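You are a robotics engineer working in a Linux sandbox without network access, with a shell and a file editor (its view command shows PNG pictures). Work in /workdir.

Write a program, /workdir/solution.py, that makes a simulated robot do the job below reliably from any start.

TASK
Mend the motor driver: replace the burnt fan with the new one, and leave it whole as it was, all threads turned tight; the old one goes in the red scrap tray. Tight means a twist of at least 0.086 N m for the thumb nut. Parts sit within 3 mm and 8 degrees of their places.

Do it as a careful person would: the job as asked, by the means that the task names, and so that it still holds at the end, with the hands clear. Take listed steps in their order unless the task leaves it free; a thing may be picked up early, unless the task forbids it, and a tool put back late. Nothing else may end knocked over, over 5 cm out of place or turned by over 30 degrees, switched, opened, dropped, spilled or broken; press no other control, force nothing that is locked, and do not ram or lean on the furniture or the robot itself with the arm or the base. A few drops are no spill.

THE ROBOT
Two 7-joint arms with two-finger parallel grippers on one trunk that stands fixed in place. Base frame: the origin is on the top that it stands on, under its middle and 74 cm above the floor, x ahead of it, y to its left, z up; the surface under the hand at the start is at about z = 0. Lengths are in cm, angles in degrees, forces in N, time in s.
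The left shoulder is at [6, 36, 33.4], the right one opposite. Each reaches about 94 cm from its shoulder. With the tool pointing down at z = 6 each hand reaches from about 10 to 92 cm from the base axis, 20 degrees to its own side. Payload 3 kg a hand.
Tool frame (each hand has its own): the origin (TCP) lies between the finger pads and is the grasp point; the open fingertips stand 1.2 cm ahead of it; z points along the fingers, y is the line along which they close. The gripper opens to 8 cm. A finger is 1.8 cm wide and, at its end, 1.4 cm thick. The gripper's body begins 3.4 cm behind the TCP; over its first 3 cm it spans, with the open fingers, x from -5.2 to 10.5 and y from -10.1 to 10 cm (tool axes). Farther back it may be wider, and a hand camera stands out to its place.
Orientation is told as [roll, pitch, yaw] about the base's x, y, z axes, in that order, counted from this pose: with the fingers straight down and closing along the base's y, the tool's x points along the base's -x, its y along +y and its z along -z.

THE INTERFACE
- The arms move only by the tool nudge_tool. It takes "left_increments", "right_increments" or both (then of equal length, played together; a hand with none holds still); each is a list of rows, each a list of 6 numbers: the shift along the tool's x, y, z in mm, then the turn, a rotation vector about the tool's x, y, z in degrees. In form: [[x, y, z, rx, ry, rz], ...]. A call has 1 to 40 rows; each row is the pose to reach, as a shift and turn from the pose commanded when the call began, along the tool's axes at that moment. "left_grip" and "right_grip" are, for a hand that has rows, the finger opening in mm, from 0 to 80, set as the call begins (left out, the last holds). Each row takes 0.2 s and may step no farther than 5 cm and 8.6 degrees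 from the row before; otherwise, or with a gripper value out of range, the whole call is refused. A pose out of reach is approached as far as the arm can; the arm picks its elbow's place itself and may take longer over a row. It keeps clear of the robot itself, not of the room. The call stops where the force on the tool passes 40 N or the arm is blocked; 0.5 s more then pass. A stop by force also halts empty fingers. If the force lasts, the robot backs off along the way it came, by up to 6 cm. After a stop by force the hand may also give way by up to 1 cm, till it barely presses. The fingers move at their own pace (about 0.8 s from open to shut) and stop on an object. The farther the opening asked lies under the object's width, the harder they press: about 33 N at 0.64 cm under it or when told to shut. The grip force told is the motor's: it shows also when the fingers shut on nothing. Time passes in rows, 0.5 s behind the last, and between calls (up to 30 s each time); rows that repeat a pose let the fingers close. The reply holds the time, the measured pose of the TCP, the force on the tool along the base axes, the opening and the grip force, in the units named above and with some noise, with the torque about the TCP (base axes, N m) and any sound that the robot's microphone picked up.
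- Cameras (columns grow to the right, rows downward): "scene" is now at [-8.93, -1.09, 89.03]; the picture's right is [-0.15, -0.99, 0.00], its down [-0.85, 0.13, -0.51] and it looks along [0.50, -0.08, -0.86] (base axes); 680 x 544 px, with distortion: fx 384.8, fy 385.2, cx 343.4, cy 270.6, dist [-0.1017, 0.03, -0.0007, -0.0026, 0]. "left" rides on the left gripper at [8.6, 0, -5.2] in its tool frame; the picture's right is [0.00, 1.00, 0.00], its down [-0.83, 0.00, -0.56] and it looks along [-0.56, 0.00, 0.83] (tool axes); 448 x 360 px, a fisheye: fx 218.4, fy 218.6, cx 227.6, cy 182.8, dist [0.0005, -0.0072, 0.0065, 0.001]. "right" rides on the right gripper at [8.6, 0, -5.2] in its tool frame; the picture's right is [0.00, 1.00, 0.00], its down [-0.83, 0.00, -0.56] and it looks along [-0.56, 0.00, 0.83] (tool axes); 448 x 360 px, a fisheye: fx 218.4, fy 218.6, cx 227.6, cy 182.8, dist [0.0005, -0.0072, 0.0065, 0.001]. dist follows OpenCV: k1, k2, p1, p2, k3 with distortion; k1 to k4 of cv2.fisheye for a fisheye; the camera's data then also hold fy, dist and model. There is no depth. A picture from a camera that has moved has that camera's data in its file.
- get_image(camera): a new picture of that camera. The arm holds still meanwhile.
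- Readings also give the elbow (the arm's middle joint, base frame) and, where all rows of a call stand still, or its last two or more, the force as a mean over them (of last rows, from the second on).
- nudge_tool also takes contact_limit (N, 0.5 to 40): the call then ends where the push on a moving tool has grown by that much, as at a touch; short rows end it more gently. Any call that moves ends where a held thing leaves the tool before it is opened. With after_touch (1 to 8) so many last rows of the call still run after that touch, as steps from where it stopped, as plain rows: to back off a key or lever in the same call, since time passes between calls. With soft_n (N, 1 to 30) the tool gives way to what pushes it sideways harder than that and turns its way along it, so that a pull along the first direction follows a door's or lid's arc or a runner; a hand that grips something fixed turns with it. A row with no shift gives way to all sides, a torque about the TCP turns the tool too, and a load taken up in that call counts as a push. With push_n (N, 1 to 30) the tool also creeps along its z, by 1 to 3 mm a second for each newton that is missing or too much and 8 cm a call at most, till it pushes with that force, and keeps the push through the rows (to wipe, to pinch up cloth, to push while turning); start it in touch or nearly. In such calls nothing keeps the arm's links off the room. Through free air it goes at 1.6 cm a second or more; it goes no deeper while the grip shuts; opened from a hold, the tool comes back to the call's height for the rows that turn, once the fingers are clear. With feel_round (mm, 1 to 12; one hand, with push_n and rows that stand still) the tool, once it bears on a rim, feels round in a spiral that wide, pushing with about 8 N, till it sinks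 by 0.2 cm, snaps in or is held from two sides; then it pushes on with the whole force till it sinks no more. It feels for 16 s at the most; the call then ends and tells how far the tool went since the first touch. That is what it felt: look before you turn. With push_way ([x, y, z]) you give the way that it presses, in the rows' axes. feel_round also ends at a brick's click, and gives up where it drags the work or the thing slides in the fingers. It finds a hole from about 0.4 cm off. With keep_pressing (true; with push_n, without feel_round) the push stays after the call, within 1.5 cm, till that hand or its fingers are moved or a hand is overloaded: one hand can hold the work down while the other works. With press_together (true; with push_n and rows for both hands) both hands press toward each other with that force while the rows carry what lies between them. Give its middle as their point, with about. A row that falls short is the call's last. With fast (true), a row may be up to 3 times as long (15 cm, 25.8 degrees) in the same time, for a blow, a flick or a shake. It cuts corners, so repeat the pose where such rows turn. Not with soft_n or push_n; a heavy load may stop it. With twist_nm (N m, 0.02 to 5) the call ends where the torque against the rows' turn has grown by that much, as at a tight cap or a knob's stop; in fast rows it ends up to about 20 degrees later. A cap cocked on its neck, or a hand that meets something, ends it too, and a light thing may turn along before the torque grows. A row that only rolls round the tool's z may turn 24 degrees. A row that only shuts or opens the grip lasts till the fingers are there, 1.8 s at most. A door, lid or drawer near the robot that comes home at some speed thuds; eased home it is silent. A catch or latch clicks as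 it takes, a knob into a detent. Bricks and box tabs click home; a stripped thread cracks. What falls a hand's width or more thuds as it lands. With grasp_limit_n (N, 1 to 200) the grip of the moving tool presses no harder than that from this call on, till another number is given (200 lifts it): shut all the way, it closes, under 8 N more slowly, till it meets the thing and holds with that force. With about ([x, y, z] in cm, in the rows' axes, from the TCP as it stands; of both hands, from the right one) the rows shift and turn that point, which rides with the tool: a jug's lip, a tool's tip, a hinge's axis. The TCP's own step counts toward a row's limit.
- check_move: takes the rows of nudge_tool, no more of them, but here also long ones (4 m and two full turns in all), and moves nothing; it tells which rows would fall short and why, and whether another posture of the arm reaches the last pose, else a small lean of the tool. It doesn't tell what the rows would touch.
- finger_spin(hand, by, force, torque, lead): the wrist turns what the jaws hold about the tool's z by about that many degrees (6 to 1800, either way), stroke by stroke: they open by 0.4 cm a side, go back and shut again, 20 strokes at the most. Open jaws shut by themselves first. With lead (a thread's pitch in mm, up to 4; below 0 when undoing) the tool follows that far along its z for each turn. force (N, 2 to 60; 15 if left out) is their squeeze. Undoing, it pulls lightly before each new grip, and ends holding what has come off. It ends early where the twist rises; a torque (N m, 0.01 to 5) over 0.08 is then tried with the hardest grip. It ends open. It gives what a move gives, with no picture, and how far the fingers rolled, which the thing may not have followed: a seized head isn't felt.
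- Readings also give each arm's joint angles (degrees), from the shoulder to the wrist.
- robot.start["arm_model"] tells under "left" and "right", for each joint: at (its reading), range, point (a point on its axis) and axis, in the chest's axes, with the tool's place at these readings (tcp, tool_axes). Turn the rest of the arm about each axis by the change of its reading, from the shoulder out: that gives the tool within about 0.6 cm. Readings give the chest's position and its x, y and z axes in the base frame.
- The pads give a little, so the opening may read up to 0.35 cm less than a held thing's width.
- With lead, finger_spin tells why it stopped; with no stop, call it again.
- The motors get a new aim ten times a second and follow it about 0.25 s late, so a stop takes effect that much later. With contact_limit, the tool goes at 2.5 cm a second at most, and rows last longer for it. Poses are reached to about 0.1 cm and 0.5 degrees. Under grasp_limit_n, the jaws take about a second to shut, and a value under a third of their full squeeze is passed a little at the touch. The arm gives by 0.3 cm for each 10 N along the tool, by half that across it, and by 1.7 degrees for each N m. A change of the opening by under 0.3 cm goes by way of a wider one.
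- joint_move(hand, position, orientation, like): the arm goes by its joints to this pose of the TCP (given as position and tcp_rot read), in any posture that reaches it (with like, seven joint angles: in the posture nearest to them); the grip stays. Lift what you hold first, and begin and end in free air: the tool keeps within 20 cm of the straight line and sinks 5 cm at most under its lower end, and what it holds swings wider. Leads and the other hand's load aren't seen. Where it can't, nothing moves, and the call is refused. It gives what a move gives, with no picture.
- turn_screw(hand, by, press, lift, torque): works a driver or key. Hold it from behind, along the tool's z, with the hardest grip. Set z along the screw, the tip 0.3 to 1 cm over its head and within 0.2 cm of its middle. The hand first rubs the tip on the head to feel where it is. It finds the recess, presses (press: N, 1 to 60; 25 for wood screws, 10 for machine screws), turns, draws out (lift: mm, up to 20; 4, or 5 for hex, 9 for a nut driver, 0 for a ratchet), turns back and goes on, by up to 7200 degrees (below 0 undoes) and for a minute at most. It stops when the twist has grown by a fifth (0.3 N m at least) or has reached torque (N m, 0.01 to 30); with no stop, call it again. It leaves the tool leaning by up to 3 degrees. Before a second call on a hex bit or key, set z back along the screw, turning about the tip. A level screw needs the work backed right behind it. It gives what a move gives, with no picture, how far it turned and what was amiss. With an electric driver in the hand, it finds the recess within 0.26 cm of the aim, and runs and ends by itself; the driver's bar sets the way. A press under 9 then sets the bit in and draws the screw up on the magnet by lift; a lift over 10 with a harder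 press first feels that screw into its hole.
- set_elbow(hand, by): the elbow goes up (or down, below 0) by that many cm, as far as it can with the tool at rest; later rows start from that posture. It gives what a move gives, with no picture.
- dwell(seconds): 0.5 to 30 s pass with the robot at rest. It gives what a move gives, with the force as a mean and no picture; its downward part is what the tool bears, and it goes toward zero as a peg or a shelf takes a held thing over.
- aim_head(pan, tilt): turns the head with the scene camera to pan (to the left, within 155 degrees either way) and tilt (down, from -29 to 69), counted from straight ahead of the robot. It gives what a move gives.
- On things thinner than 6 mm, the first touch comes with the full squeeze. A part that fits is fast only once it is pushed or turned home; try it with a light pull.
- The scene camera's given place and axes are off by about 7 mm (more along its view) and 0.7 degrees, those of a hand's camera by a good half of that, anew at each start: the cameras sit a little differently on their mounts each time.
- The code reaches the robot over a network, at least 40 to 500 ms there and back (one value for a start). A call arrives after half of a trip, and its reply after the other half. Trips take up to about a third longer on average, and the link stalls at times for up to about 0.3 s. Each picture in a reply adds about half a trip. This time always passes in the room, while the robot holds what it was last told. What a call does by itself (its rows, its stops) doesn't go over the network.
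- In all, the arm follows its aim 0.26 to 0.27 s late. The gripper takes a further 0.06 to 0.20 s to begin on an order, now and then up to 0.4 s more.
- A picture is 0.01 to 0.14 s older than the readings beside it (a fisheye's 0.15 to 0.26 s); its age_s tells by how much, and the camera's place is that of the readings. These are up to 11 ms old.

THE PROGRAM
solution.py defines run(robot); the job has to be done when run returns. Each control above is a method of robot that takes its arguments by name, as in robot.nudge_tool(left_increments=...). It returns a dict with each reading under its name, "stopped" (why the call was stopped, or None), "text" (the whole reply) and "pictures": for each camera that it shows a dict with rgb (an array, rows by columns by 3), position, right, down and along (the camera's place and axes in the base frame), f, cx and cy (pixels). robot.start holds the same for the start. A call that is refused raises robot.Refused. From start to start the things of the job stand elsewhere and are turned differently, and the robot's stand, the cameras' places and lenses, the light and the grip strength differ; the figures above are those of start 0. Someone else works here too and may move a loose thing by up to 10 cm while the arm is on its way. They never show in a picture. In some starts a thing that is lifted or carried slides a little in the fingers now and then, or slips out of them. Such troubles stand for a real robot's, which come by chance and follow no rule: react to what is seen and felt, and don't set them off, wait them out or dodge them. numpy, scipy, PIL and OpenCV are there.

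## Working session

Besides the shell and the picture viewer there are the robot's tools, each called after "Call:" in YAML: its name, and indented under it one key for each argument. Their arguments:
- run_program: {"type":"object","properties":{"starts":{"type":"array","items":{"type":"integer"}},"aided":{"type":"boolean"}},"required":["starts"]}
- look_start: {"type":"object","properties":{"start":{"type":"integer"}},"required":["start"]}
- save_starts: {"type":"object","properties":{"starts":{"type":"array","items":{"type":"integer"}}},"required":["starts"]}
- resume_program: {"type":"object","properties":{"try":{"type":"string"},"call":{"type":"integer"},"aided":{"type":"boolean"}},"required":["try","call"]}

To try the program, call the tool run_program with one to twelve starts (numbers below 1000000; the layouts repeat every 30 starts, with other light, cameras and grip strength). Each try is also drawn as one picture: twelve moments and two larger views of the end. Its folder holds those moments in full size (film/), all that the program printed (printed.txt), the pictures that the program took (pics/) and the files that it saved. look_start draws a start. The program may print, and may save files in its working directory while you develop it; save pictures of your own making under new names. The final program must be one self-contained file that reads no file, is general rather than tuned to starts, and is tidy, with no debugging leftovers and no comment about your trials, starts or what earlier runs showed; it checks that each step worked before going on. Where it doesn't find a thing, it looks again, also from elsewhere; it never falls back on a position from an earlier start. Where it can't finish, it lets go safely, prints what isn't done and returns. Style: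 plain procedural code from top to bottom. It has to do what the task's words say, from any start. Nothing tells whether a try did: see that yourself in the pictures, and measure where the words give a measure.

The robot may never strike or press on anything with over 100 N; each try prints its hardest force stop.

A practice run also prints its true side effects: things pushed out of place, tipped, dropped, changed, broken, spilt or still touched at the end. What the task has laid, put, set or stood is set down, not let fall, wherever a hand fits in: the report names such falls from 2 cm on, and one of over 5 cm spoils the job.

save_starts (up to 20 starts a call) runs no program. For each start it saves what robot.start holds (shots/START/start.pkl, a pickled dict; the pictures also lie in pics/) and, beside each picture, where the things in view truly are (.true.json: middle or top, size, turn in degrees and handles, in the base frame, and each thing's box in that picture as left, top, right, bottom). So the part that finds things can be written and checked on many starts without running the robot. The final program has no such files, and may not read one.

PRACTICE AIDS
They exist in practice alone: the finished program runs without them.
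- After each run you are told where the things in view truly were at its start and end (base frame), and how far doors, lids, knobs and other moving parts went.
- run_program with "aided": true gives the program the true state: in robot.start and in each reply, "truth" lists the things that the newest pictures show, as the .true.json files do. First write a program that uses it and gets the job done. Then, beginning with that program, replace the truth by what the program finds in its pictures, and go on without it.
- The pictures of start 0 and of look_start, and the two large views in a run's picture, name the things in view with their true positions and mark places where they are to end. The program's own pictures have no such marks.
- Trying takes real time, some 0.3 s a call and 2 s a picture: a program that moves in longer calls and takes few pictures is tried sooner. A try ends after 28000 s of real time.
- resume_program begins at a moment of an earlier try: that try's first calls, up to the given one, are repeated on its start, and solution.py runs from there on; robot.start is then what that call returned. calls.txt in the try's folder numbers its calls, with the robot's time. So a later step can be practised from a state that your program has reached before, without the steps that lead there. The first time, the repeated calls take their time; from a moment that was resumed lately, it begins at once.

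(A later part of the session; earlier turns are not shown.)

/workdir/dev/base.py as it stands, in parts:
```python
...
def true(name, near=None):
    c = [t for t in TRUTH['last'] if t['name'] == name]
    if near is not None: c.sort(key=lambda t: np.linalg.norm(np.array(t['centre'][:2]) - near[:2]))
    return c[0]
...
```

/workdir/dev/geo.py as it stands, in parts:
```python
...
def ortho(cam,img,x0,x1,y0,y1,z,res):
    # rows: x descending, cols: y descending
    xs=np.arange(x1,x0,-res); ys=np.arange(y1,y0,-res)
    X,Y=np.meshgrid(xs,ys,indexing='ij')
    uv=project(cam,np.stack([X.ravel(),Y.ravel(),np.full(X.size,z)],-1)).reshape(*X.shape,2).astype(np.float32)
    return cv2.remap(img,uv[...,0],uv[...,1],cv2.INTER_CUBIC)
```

```bash
cd /workdir; ls; ls runs; cat dev/base.py; cat dev/geo.py; cat dev/mont.py; cat solution.py | tail -60
```

```text
dev
pics
runs
shots
solution.py
start0
003_start0
004_start0
005_start0
006_start0
007_start0
008_start0
009_start0
010_start0
011_start0
012_start0
import numpy as np, cv2, json, pickle
from scipy.spatial.transform import Rotation as Rot
DOWN = np.diag([-1.0, 1.0, -1.0])
S = {}; CMD = {}; TRUTH = {}
def note(r):
    S.update({k: v for k, v in r.items() if k not in ('pictures',)})
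    return r
def ori(yaw=0, pitch=0, roll=0):
    return Rot.from_euler('xyz', [roll, pitch, yaw], degrees=True).as_matrix() @ DOWN
def pose(h):
    return np.array(S[h + '_position'], float), Rot.from_euler('xyz', S[h + '_tcp_rot'], degrees=True).as_matrix() @ DOWN
def sync(h): CMD[h] = pose(h)
def rows_to(h, p, R, step=4.0, turn=8.0):
    if h not in CMD: sync(h)
    p0, R0 = CMD[h]
    d = R0.T @ (np.array(p) - p0) * 10
    rv = Rot.from_matrix(R0.T @ R).as_rotvec(degrees=True)
    n = int(max(1, np.ceil(np.linalg.norm(d) / (step * 10)), np.ceil(np.linalg.norm(rv) / turn)))
    return [[float(v) for v in np.r_[d, rv] * (i + 1) / n] for i in range(n)]
def move(robot, h, p, R=None, grip=None, step=4.0, hold=1, quiet=False, **kw):
    if h not in CMD: sync(h)
    if R is None: R = CMD[h][1]
    p = np.array(p, float)
    rows = rows_to(h, p, R, step)
    rows += [rows[-1]] * hold
    a = {h + '_increments': rows}
    if grip is not None: a[h + '_grip'] = grip
    r = note(robot.nudge_tool(**a, **kw))
    CMD[h] = (p, R)
    if r['stopped'] or 'push_n' in kw or 'soft_n' in kw or np.linalg.norm(pose(h)[0] - p) > 0.25: sync(h)
    if not quiet: show(h, r, 'move->%s' % np.round(p, 2))
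    return r
def show(h, r, tag=''):
    print(tag, 't', r['time_s'], r[h + '_position'], r[h + '_tcp_rot'], 'F', r[h + '_ft_force'], 'T', r[h + '_ft_torque'], 'gap', r[h + '_finger_gap'], r[h + '_finger_force'], extra(r))
def exact(robot, h, p, R=None, grip=None, n=3):
    p = np.array(p, float)
    if R is None: R = CMD[h][1]
    errs = []; rots = []
    for i in range(n):
        t = p + [0, 0, 0.25 * (n - i)]
        move(robot, h, t, R, grip if i == 0 else None, quiet=True)
        errs.append(pose(h)[0] - CMD[h][0]); rots.append(Rot.from_matrix(pose(h)[1] @ CMD[h][1].T).as_rotvec())
    CMD[h] = (CMD[h][0] + np.median(errs, 0), Rot.from_rotvec(np.median(rots, 0)).as_matrix() @ CMD[h][1])
    return move(robot, h, p, R)
def grip(robot, h, g, **kw):
    r = note(robot.nudge_tool(**{h + '_increments': [[0] * 6] * 2, h + '_grip': g}, **kw)); show(h, r, 'grip %s' % g); return r
def extra(r):
    return ' / '.join(l for l in r['text'].split('\n') if not l.startswith(('left_', 'right_', 'chest', 'head', 'time_s', 'left joints', 'right joints')))
def pic(robot, c, tag=''):
    r = robot.get_image(camera=c)
    print('   pic', tag, ' '.join('%s%s y%s t%s;' % (t['name'], t.get('centre'), t.get('yaw'), t.get('tilt')) for t in r.get('truth', []) if 'tray' not in t['name'] and 'leafl' not in t['name'] and 'rotor' not in t['name']))
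    TRUTH['last'] = r.get('truth', [])
    return r
def true(name, near=None):
    c = [t for t in TRUTH['last'] if t['name'] == name]
    if near is not None: c.sort(key=lambda t: np.linalg.norm(np.array(t['centre'][:2]) - near[:2]))
    return c[0]
def up(robot, h, z, **kw):
    p = CMD[h][0].copy(); p[2] = z
    return move(robot, h, p, **kw)
def turn(robot,h,yaw_from,yaw_to):
    n=int(np.ceil(abs(yaw_to-yaw_from)/120))
    for i in range(n): move(robot,h,CMD[h][0],ori(yaw_from+(yaw_to-yaw_from)*(i+1)/n),quiet=True)
def brief(robot,h,name):
    r=robot.get_image(camera=h); TRUTH['last']=r['truth']
    print('   ',[(t['name'],t['centre'],t['yaw'],t['tilt']) for t in r['truth'] if t['name'] in (name,'motor driver')])
def roll(robot,h,deg,rate=24,hold=0,quiet=False,**kw):
    n=int(np.ceil(abs(deg)/rate))
    rows=[[0,0,0,0,0,deg*(i+1)/n] for i in range(n)]
    r=note(robot.nudge_tool(**{h+'_increments':rows+[rows[-1]]*hold},**kw))
    CMD[h]=(CMD[h][0],CMD[h][1]@Rot.from_euler('z',deg,degrees=True).as_matrix())
    if r['stopped']: sync(h)
    if not quiet: show(h,r,'roll %s'%deg)
    return r
def spot(robot,h,p,R,tol=0.035,n=12):
    p=np.array(p,float); log=[]
    for i in range(n):
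        t=p+[0,0,0.2*(i%2)]
        move(robot,h,t,R,quiet=True,hold=0 if i else 1)
        e=pose(h)[0]-CMD[h][0]; log.append(np.round(e*10,1).tolist())
        er=Rot.from_matrix(pose(h)[1]@CMD[h][1].T).as_rotvec()
        if np.linalg.norm(pose(h)[0][:2]-p[:2])<tol and i: break
        g=1/(i+1.3)
        CMD[h]=(CMD[h][0]+g*e,Rot.from_rotvec(g*er).as_matrix()@CMD[h][1])
    print('spot',i+1,log,S[h+'_position'],S[h+'_tcp_rot'])
import numpy as np, cv2, json, pickle
def project(cam, P):
    P=np.atleast_2d(np.asarray(P,float))-np.asarray(cam['position'])
    x=P@np.asarray(cam['right']); y=P@np.asarray(cam['down']); z=P@np.asarray(cam['along'])
    d=np.asarray(cam.get('dist',[0]*5))
    if cam.get('model')=='fisheye':
        r=np.hypot(x,y); th=np.arctan2(r,z); t2=th*th
        td=th*(1+t2*(d[0]+t2*(d[1]+t2*(d[2]+t2*d[3]))))
        s=td/np.maximum(r,1e-9); u=x*s; v=y*s
    else:
        a=x/z;b=y/z;r2=a*a+b*b
        k=1+r2*(d[0]+r2*(d[1]+r2*d[4]))
        u=a*k+2*d[2]*a*b+d[3]*(r2+2*a*a); v=b*k+d[2]*(r2+2*b*b)+2*d[3]*a*b
    return np.stack([cam['f']*u+cam['cx'],cam.get('fy',cam['f'])*v+cam['cy']],-1)
def ortho(cam,img,x0,x1,y0,y1,z,res):
    # rows: x descending, cols: y descending
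    xs=np.arange(x1,x0,-res); ys=np.arange(y1,y0,-res)
    X,Y=np.meshgrid(xs,ys,indexing='ij')
    uv=project(cam,np.stack([X.ravel(),Y.ravel(),np.full(X.size,z)],-1)).reshape(*X.shape,2).astype(np.float32)
    return cv2.remap(img,uv[...,0],uv[...,1],cv2.INTER_CUBIC)
import sys, cv2, numpy as np
# usage: mont.py out cols scale [crop x0,y0,x1,y1|-] files...
out,cols,sc,crop=sys.argv[1],int(sys.argv[2]),float(sys.argv[3]),sys.argv[4]
ims=[]
for f in sys.argv[5:]:
    im=cv2.imread(f)
    if crop!='-':
        x0,y0,x1,y1=map(int,crop.split(',')); im=im[y0:y1,x0:x1]
    im=cv2.resize(im,None,fx=sc,fy=sc,interpolation=cv2.INTER_CUBIC if sc>=1 else cv2.INTER_AREA)
    if ims: im=cv2.resize(im,ims[0].shape[1::-1])
    p=f.split('/'); lab=(p[-3][:3]+'/' if len(p)>2 else '')+p[-1][:-4]
    cv2.putText(im,lab,(4,16),0,0.5,(0,255,255),1); ims.append(im)
while len(ims)%cols: ims.append(ims[0]*0)
cv2.imwrite(out,np.vstack([np.hstack(ims[i:i+cols]) for i in range(0,len(ims),cols)]))
    n=int(np.ceil(abs(deg)/rate))
    rows=[[0,0,0,0,0,deg*(i+1)/n] for i in range(n)]
    r=note(robot.nudge_tool(**{h+'_increments':rows+[rows[-1]]*hold},**kw))
    CMD[h]=(CMD[h][0],CMD[h][1]@Rot.from_euler('z',deg,degrees=True).as_matrix())
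    if r['stopped']: sync(h)
    if not quiet: show(h,r,'roll %s'%deg)
    return r
def spot(robot,h,p,R,tol=0.035,n=12):
    p=np.array(p,float); log=[]
    for i in range(n):
        t=p+[0,0,0.2*(i%2)]
        move(robot,h,t,R,quiet=True,hold=0 if i else 1)
        e=pose(h)[0]-CMD[h][0]; log.append(np.round(e*10,1).tolist())
        er=Rot.from_matrix(pose(h)[1]@CMD[h][1].T).as_rotvec()
        if np.linalg.norm(pose(h)[0][:2]-p[:2])<tol and i: break
        g=1/(i+1.3)
        CMD[h]=(CMD[h][0]+g*e,Rot.from_rotvec(g*er).as_matrix()@CMD[h][1])
    print('spot',i+1,log,S[h+'_position'],S[h+'_tcp_rot'])
def onto(robot,h,c,z_touch,z_end,yaw,name):
    spot(robot,h,[c[0],c[1],z_touch+0.2],ori(yaw)); brief(robot,h,name)
    r=move(robot,h,CMD[h][0],push_n=5,hold=8)
    if pose(h)[0][2]>z_touch-0.3: move(robot,h,CMD[h][0],push_n=5,hold=2,feel_round=3)
    for k in range(3):
        if pose(h)[0][2]<z_end+0.1: break
        r=move(robot,h,CMD[h][0],push_n=8,hold=15)
    brief(robot,h,name)
def run(robot):
    note(robot.start)
    h='left'; sync(h)
    up(robot,h,14)
    move(robot,h,[21.6,12,14],ori(-39),grip=62)
    spot(robot,h,[21.6,12,1.7],ori(-39)); grip(robot,h,0)
    up(robot,h,13); turn(robot,h,-39,-180)
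    c=np.array([27.05,-3.7])
    onto(robot,h,c+[0.15,0.1],11.4,6.8,-180,'new fan'); grip(robot,h,62); up(robot,h,12)
    turn(robot,h,-180,0)
    for name,xy,ze,o in (('dust filter',[40,44],8.4,[0,-0.2]),('fan guard',[40,33],9.3,[-0.2,0])):
        move(robot,h,[xy[0],xy[1],12],ori(0)); up(robot,h,6); brief(robot,h,name)
        t=true(name); yaw=t['yaw']+90
        spot(robot,h,[t['centre'][0],t['centre'][1],1.35],ori(yaw)); grip(robot,h,0)
        up(robot,h,12); move(robot,h,[c[0],c[1],12],ori(0))
        onto(robot,h,c+o,11.0,ze,0,name); grip(robot,h,62); up(robot,h,12)
    move(robot,h,[32,14,12],ori(0),grip=34); up(robot,h,6); brief(robot,h,'thumb nut')
    t=true('thumb nut',np.array([32,14]))
    spot(robot,h,[t['centre'][0],t['centre'][1],1.45],ori(0)); grip(robot,h,0)
    up(robot,h,12); move(robot,h,[25.05,-1.7,12])
    g=true('fan guard')['centre']
    onto(robot,h,np.array(g[:2])+[-2+0.15,2],11.1,10.7,0,'thumb nut')
    for i in range(5):
        r=note(robot.finger_spin(hand=h,by=1800,lead=0.7,force=20,torque=0.12)); show(h,r,'spin'); sync(h)
        brief(robot,h,'thumb nut')
        if r['stopped'] or 'stopped' in r['text']: break
    grip(robot,h,0)
    if S['left_finger_gap']<1: return
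    for i in range(10): roll(robot,h,-3,hold=8)
    brief(robot,h,'thumb nut')
    for i in range(30):
        r=roll(robot,h,4,hold=6)
        if 'crack' in r['text']: break
    brief(robot,h,'thumb nut')
```

View /workdir/start0/pics/000_scene.png

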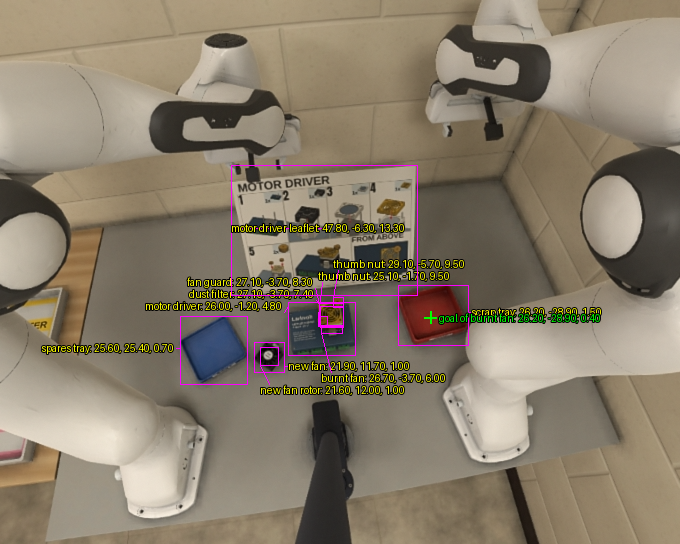

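```bash
cd /workdir; ls shots/0 shots/0/pics; cat shots/0/pics/000_scene.true.json | head -c 2500; echo; cat > dev/orthos.py <<'E'
import sys; sys.path.insert(0,'dev')
from geo import *
ims=[]
for s in map(int,sys.argv[2:]):
    st=pickle.load(open(f'shots/{s}/start.pkl','rb')); c=st['pictures']['scene']
    o=ortho(c,c['rgb'],-5,65,-55,60,1.0,0.3)[...,::-1].copy()
    cv2.putText(o,str(s),(4,16),0,0.6,(0,255,255),2); ims.append(o)
cv2.imwrite(sys.argv[1],np.vstack([np.hstack(ims[i:i+4]) for i in range(0,len(ims),4)]))
E
python3 dev/orthos.py /tmp/a.png $(seq 0 15); python3 dev/orthos.py /tmp/b.png $(seq 16 31)
```

```text
shots/0:
pics
start.pkl

shots/0/pics:
000_left.json
000_left.png
000_left.true.json
000_right.json
000_right.png
000_right.true.json
000_scene.json
000_scene.png
000_scene.true.json
{"time_s": 0.0, "things": [{"name": "new fan", "centre": [21.9, 11.7, 1.0], "size": [5.0, 5.8, 2.0], "yaw": 51.0, "tilt": 0, "foot_top_z": [0.0, 2.0], "box": [254, 342, 284, 372]}, {"name": "dust filter", "centre": [27.1, -3.7, 7.4], "size": [5.0, 5.0, 0.9], "yaw": -90.0, "tilt": 0, "foot_top_z": [7.0, 7.9], "box": [320, 306, 343, 327]}, {"name": "fan guard", "centre": [27.1, -3.7, 8.3], "size": [5.0, 5.0, 0.9], "yaw": -90.0, "tilt": 0, "foot_top_z": [7.9, 8.8], "box": [319, 303, 343, 326]}, {"name": "thumb nut", "centre": [25.1, -1.7, 9.5], "size": [2.0, 2.0, 1.4], "yaw": -90.0, "tilt": 0, "foot_top_z": [8.8, 10.2], "box": [318, 316, 327, 326]}, {"name": "thumb nut", "centre": [29.1, -5.7, 9.5], "size": [2.0, 2.0, 1.4], "yaw": -90.0, "tilt": 0, "foot_top_z": [8.8, 10.2], "box": [333, 297, 343, 307]}, {"name": "burnt fan", "centre": [26.7, -3.7, 6.0], "size": [5.0, 5.8, 2.0], "yaw": -90.0, "tilt": 0, "foot_top_z": [5.0, 7.0], "box": [321, 325, 342, 333]}, {"name": "red scrap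 tray", "top": [26.2, -28.9, 0.4], "size": [13.4, 11.9], "yaw": -84.0}, {"name": "motor driver leaflet", "centre": [47.8, -6.3, 13.3], "size": [42.0, 19.3, 26.5], "yaw": -92.0, "tilt": 0, "foot_top_z": [0.0, 26.5], "box": [231, 165, 417, 295]}, {"name": "motor driver", "centre": [26.0, -1.2, 4.8], "size": [15.0, 10.6, 9.6], "yaw": -90.0, "tilt": 0, "foot_top_z": [0.0, 9.6], "box": [288, 302, 355, 355]}, {"name": "new fan rotor", "centre": [21.6, 12.0, 1.0], "moves": "turns", "axis": [0.0, 0.0, 1.0], "pivot": [21.6, 12.0, 1.0], "now": -0.0, "shut_open": [0.0, 360.0], "box": [260, 347, 278, 365]}, {"name": "spares tray", "centre": [25.6, 25.4, 0.7], "size": [12.5, 12.5, 1.4], "yaw": -65.0, "tilt": 0, "foot_top_z": [0.0, 1.4], "box": [180, 316, 247, 384]}, {"name": "scrap tray", "centre": [26.2, -28.9, 1.5], "size": [14.0, 12.5, 3.0], "yaw": -84.0, "tilt": 0, "foot_top_z": [0.0, 3.0], "box": [398, 285, 468, 345]}]}
```

View /tmp/a.png

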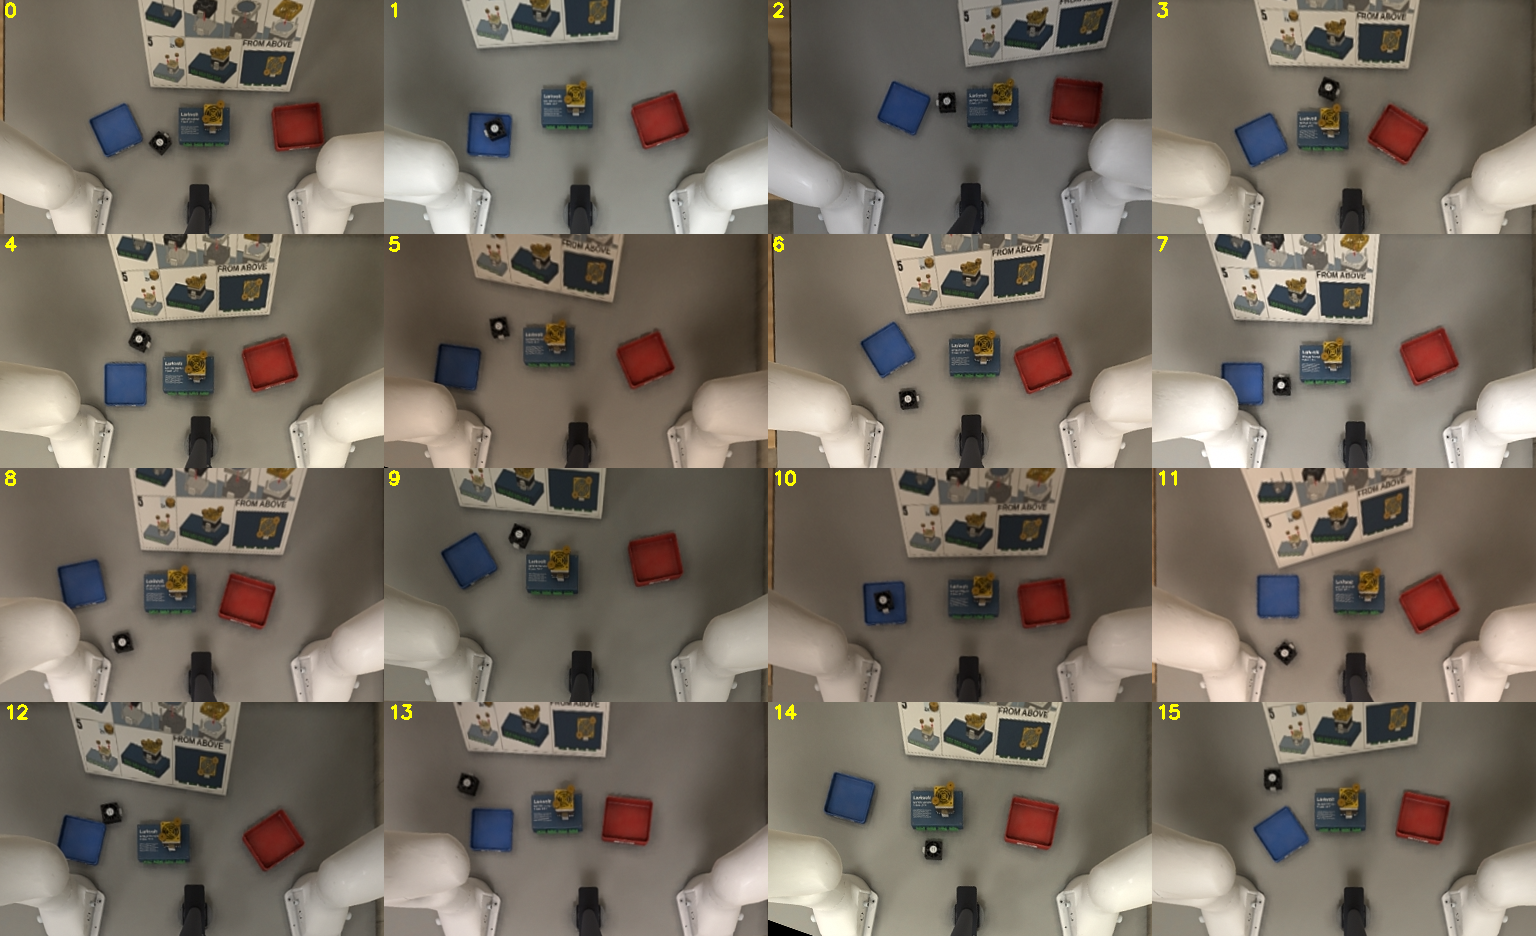

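View /tmp/b.png

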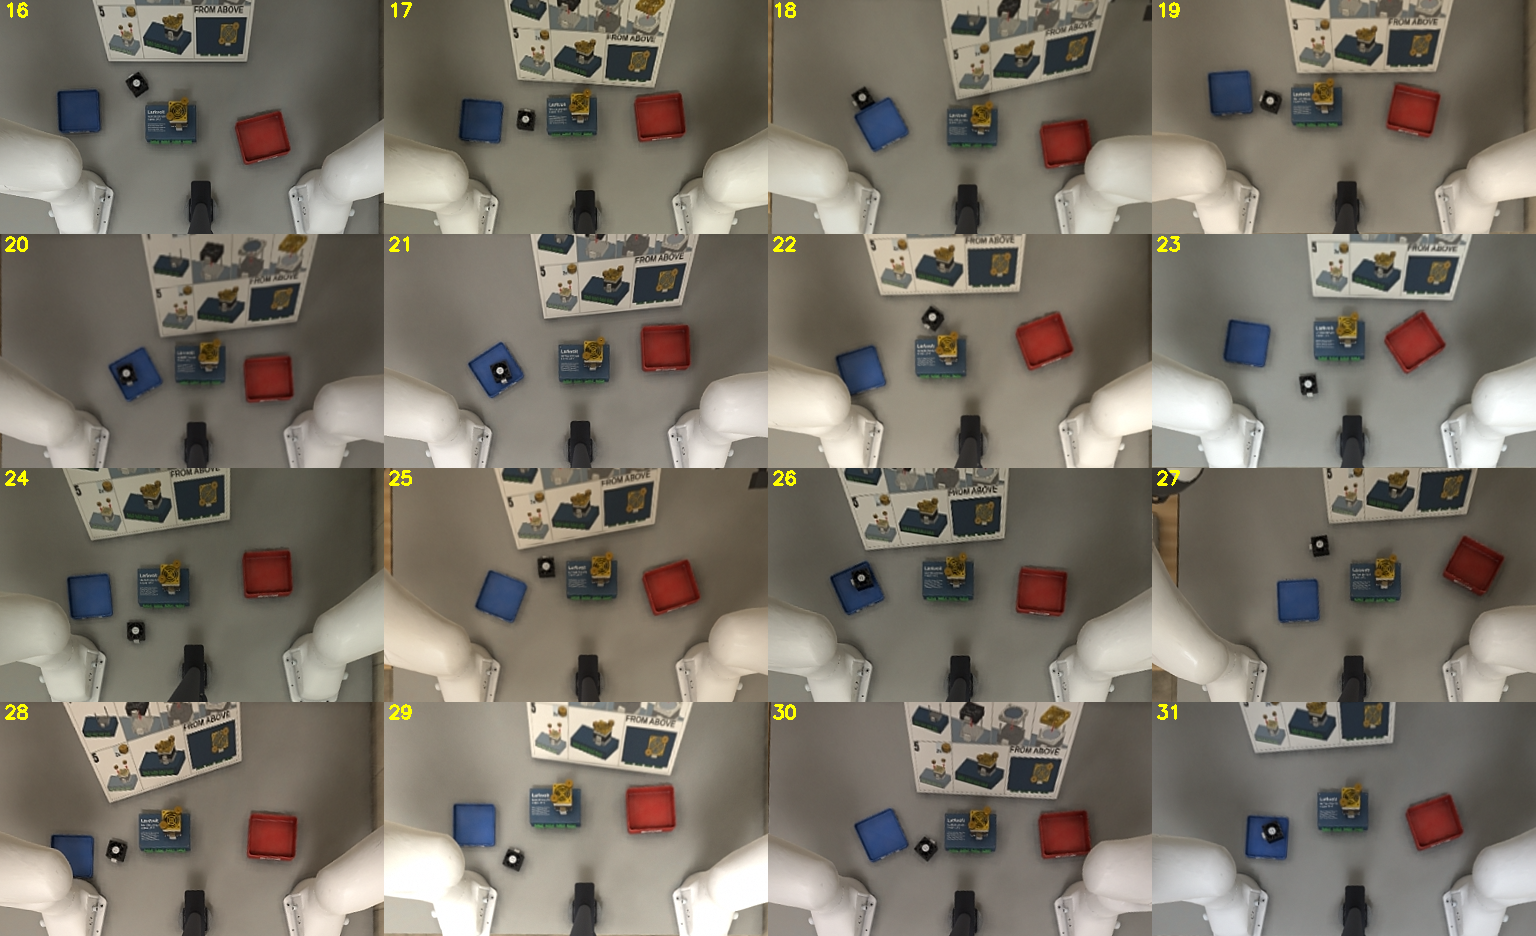

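```bash
cd /workdir; P=runs/008_start0/pics; ls $P | grep -v json | tr '\n' ' '; python3 dev/mont.py /tmp/a.png 3 1.15 - runs/004_start0/pics/004_left.png runs/004_start0/pics/008_left.png runs/004_start0/pics/011_left.png $P/069_left.png $P/081_left.png $P/095_left.png $P/107_left.png $P/122_left.png $P/153_left.png $P/059_left.png $P/066_left.png $P/092_left.png
```

```text
059_left.png 066_left.png 069_left.png 071_left.png 073_left.png 081_left.png 083_left.png 085_left.png 092_left.png 095_left.png 097_left.png 100_left.png 107_left.png 109_left.png 111_left.png 118_left.png 122_left.png 124_left.png 126_left.png 133_left.png 138_left.png 140_left.png 143_left.png 150_left.png 153_left.png 155_left.png 157_left.png 
```

View /tmp/a.png

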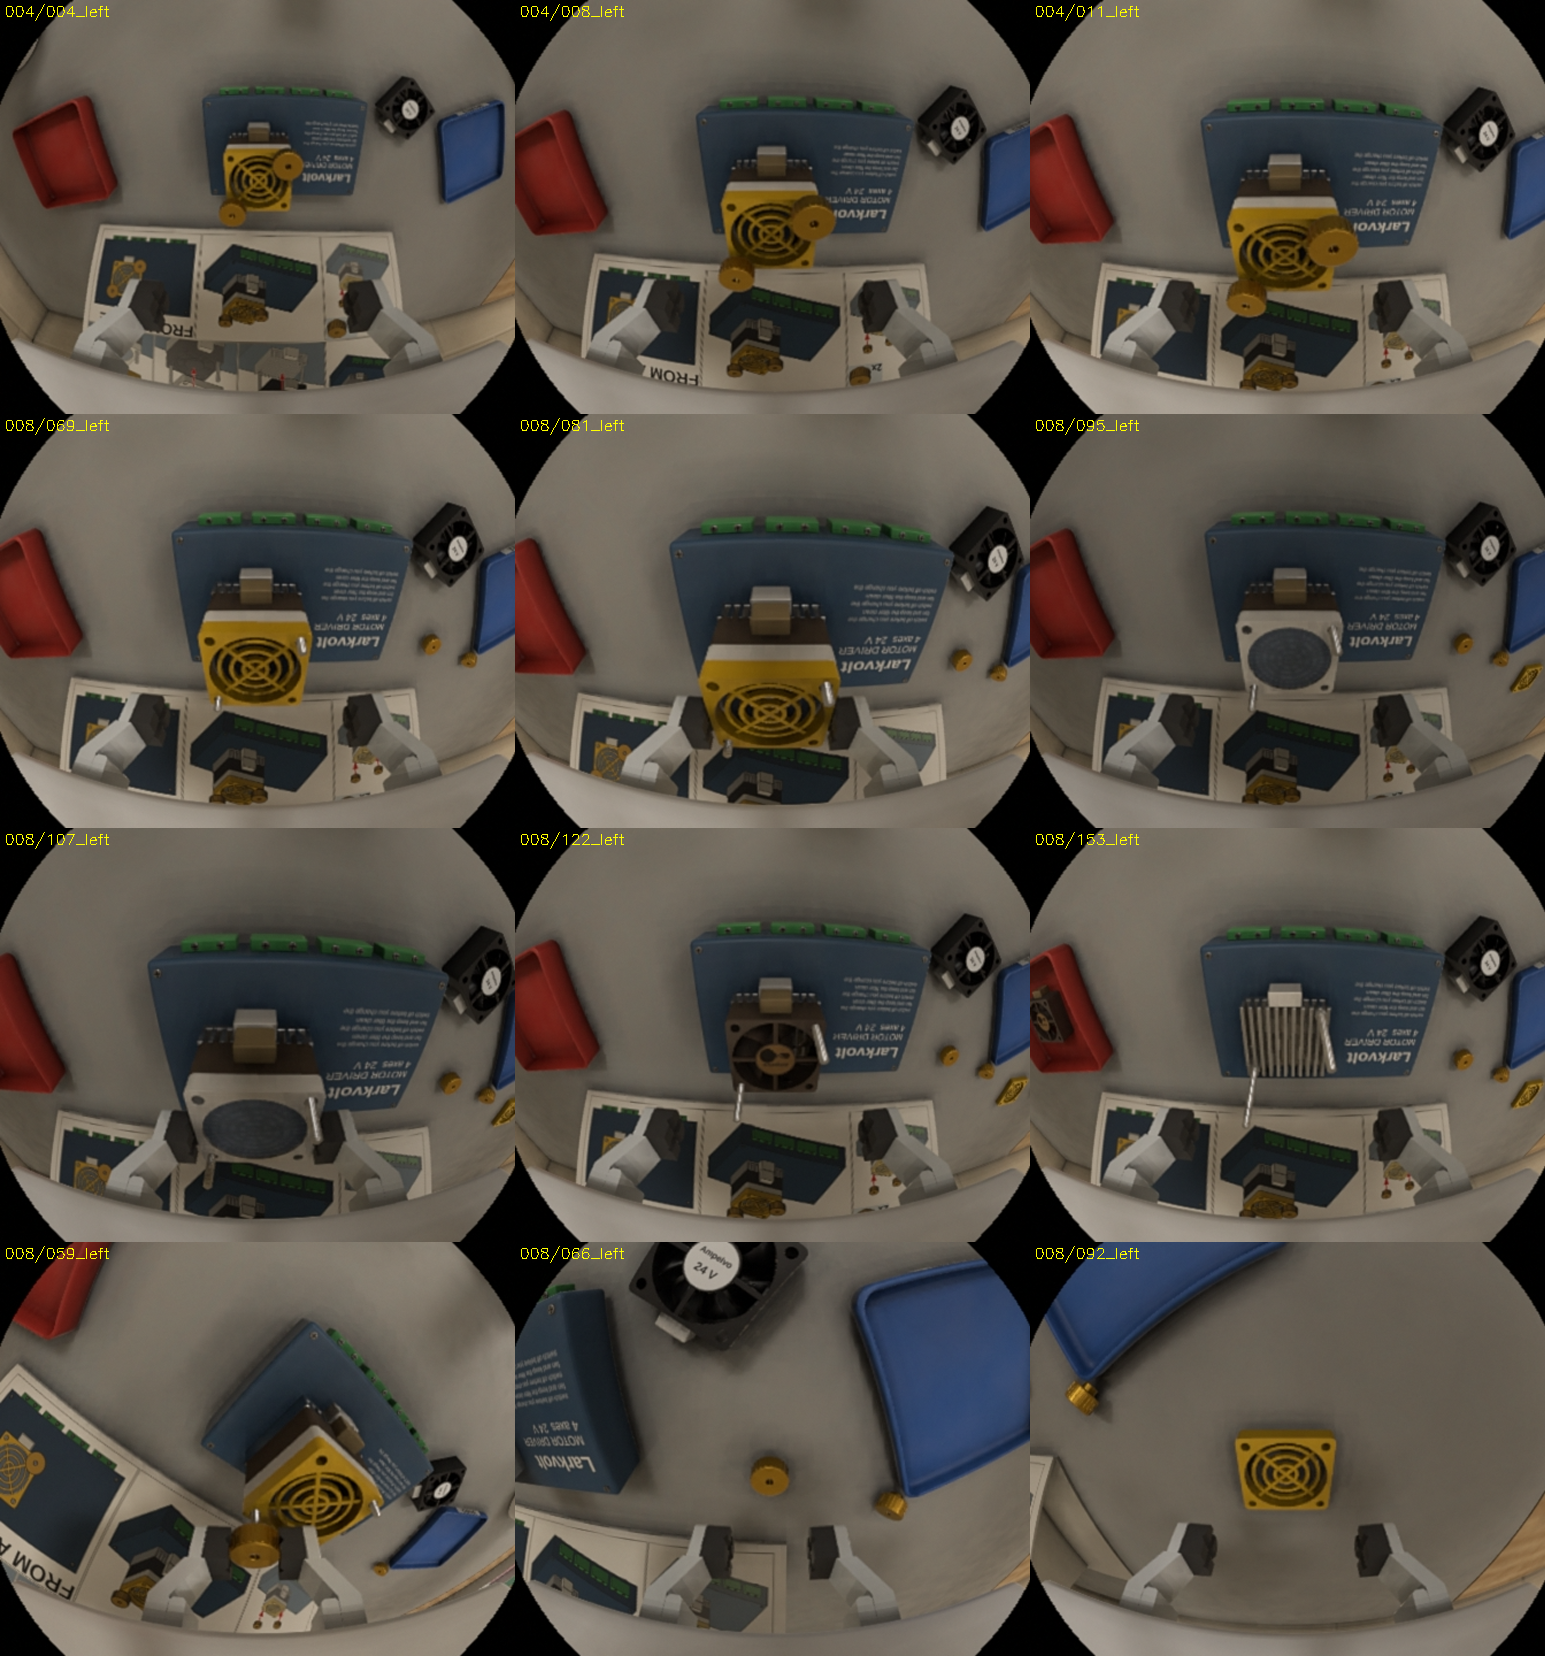

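```bash
cd /workdir; head -12 runs/012_start0/printed.txt | cut -c1-420; sed -n 140,170p runs/012_start0/calls.txt | cut -c1-200; ls runs/012_start0; python3 - <<'E'
import json,numpy as np
for s in range(40):
    T={t['name']:t for t in json.load(open(f'shots/{s}/pics/000_scene.true.json'))['things']}
    d=T['motor driver'];f=T['new fan'];r=T.get('new fan rotor');b=T['spares tray'];c=T['scrap tray'];l=T['motor driver leaflet']
    h=np.array(r['centre'][:2])
    print(s,'drv',d['centre'],d['foot_top_z'][0],'fan',r['centre'],'plug',(f['yaw']-90+180)%360-180,'dL %.0f dR %.0f'%(np.hypot(*(h-[6,36])),np.hypot(*(h-[6,-36]))),'blue',b['centre'][:2],b['yaw'],'red',c['centre'][:2],c['yaw'],'leaf',l['centre'][:2],l['yaw'])
E
```

```text
move->[27.04 -3.64 14.  ] t 514.1 [26.93, -3.58, 14.04] [-0.3, 0.7, -0.4] F [-0.1, -0.8, -0.4] T [0.01, 0.01, -0.01] gap 8.01 0.0 
move->[21.6 12.  14. ] t 516.5 [21.6, 12.09, 14.21] [0.2, 0.2, -38.8] F [-0.2, 0.2, -0.5] T [-0.01, 0.02, -0.02] gap 6.18 0.1 
spot 12 [[0.0, 0.0, 0.0], [-1.3, 0.4, 0.5], [-1.0, 0.6, 0.2], [-1.3, -0.7, 0.2], [-1.4, 0.0, 0.6], [-1.5, 0.1, 0.7], [-0.9, 0.0, 0.2], [-0.5, 0.9, -0.1], [-0.6, 0.1, 0.1], [-2.0, 0.2, 0.0], [-0.7, -1.0, -0.2], [-0.7, 0.2, 0.4]] [21.53, 12.02, 1.94] [0.2, 0.0, -38.9]
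grip 0 t 528.6 [21.51, 12.0, 1.93] [0.2, 0.0, -38.9] F [-0.8, -1.1, -0.1] T [-0.01, 0.01, -0.03] gap 4.93 33.0 
move->[21.59 12.   13.  ] t 530.0 [21.62, 11.94, 12.85] [0.2, 0.0, -38.9] F [-0.8, -0.1, -0.6] T [0.01, 0.02, -0.03] gap 4.93 33.2 
spot 6 [[0.5, -0.2, 0.2], [-0.8, -0.6, -0.4], [-0.2, 0.7, 0.3], [-0.3, 0.6, -0.4], [0.5, 0.6, 0.1], [0.2, -0.1, -0.3]] [27.22, -3.61, 11.77] [-0.2, -0.1, -179.9]
    [('new fan', [21.4, 11.5, 1.0], -14.0, 0), ('motor driver', [26.0, -1.2, 4.8], -90.0, 0)]
move->[27.2 -3.6 11.8] t 544.3 [27.22, -3.61, 10.37] [-0.2, -0.1, -179.9] F [0.8, -0.9, -0.2] T [-0.01, 0.01, -0.02] gap 0.01 23.2 
move->[27.22 -3.61 10.37] t 548.0 [27.2, -3.59, 6.22] [-0.2, -0.1, -179.9] F [0.3, 0.7, -0.2] T [0.01, 0.0, 0.02] gap 0.01 23.5 
    [('new fan', [21.4, 11.5, 1.0], -14.0, 0), ('motor driver', [26.0, -1.2, 4.8], -90.0, 0)]
grip 62 t 549.5 [27.21, -3.6, 6.18] [-0.2, -0.1, -180.0] F [0.1, -0.2, -0.7] T [0.02, 0.02, 0.0] gap 6.24 0.0 
move->[27.2  -3.59 12.  ] t 550.7 [27.16, -3.82, 12.01] [-0.2, -0.1, -179.9] F [0.2, -1.2, 0.6] T [0.02, 0.01, 0.01] gap 6.24 0.0 
140 510.9 s get_image
141 513.1 s nudge_tool
142 514.1 s nudge_tool
143 516.5 s nudge_tool
144 518.8 s nudge_tool
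145 519.5 s nudge_tool
146 520.3 s nudge_tool
147 521.1 s nudge_tool
148 521.9 s nudge_tool
149 522.6 s nudge_tool
150 523.4 s nudge_tool
151 524.2 s nudge_tool
152 525.0 s nudge_tool
153 525.7 s nudge_tool
154 526.5 s nudge_tool
155 527.3 s nudge_tool
156 528.6 s nudge_tool
157 530.0 s nudge_tool
158 533.3 s nudge_tool
159 535.9 s nudge_tool
160 537.9 s nudge_tool
161 538.7 s nudge_tool
162 539.5 s nudge_tool
163 540.2 s nudge_tool
164 541.0 s nudge_tool
165 541.8 s nudge_tool
166 541.8 s get_image
167 544.3 s nudge_tool
168 548.0 s nudge_tool
169 548.1 s get_image
170 549.5 s nudge_tool
calls.txt
film
film.png
pics
printed.txt
solution.py
0 drv [26.0, -1.2, 4.8] 0.0 fan [21.6, 12.0, 1.0] plug -39.0 dL 29 dR 50 blue [25.6, 25.4] -65.0 red [26.2, -28.9] -84.0 leaf [47.8, -6.3] -92.0Traceback (most recent call last):
  File "<stdin>", line 4, in <module>
KeyError: 'spares tray'
```

```bash
cd /workdir; python3 dev/mont.py /tmp/a.png 3 1.2 - runs/004_start0/pics/039_right.png runs/004_start0/pics/041_right.png runs/004_start0/pics/046_right.png runs/004_start0/pics/029_left.png runs/004_start0/pics/031_left.png runs/004_start0/pics/033_left.png; python3 -c "
import pickle;st=pickle.load(open('shots/0/start.pkl','rb'));print(st['arm_model'])"
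```

```text
{'left': {'at': [23.2, 6.0, 6.5, 117.83, -0.81, 56.21, 30.12], 'range': [[-164.0, 164.0], [-99.0, 99.0], [-164.0, 164.0], [6.0, 174.0], [-164.0, 164.0], [-33.0, 179.0], [-209.0, 119.0]], 'point': [[6.0, 36.0, 0.0], [6.0, 36.0, 0.0], [9.04, 34.7, 31.43], [16.16, 30.63, 30.57], [47.79, 12.42, 16.07], [47.79, 12.42, 16.07], [55.41, 8.0, 5.37]], 'axis': [[0.0, 0.0, -1.0], [0.3939, 0.9192, 0.0], [-0.0961, 0.0412, -0.9945], [0.4949, 0.8689, -0.0118], [-0.7189, 0.417, 0.5561], [0.5017, 0.865, -0.0001], [0.0001, 0.0, 1.0]], 'slides': [False, False, False, False, False, False, False], 'tcp': [55.41, 8.0, -4.63], 'tool_axes': [[-1.0, 0.0, 0.0001], [0.0, 1.0, 0.0], [-0.0001, 0.0, -1.0]]}, 'right': {'at': [-3.66, -15.26, 1.53, 131.23, 0.27, 64.11, -2.37], 'range': [[-164.0, 164.0], [-99.0, 99.0], [-164.0, 164.0], [6.0, 174.0], [-164.0, 164.0], [-33.0, 179.0], [-209.0, 119.0]], 'point': [[6.0, -36.0, 0.0], [6.0, -36.0, 0.0], [-2.3, -35.47, 30.49], [5.65, -35.76, 32.66], [43.76, -37.28, 23.26], [43.76, -37.28, 23.26], [52.54, -37.66, 12.55]], 'axis': [[0.0, 0.0, 1.0], [0.0639, 0.998, 0.0], [-0.2626, 0.0168, 0.9647], [0.0381, 0.9993, -0.007], [0.8982, -0.0373, -0.4379], [0.0402, 0.9992, -0.0028], [-0.0015, -0.0027, -1.0]], 'slides': [False, False, False, False, False, False, False], 'tcp': [52.52, -37.69, 2.55], 'tool_axes': [[-1.0, -0.0013, 0.0015], [-0.0013, 1.0, -0.0027], [-0.0015, -0.0027, -1.0]]}}
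```

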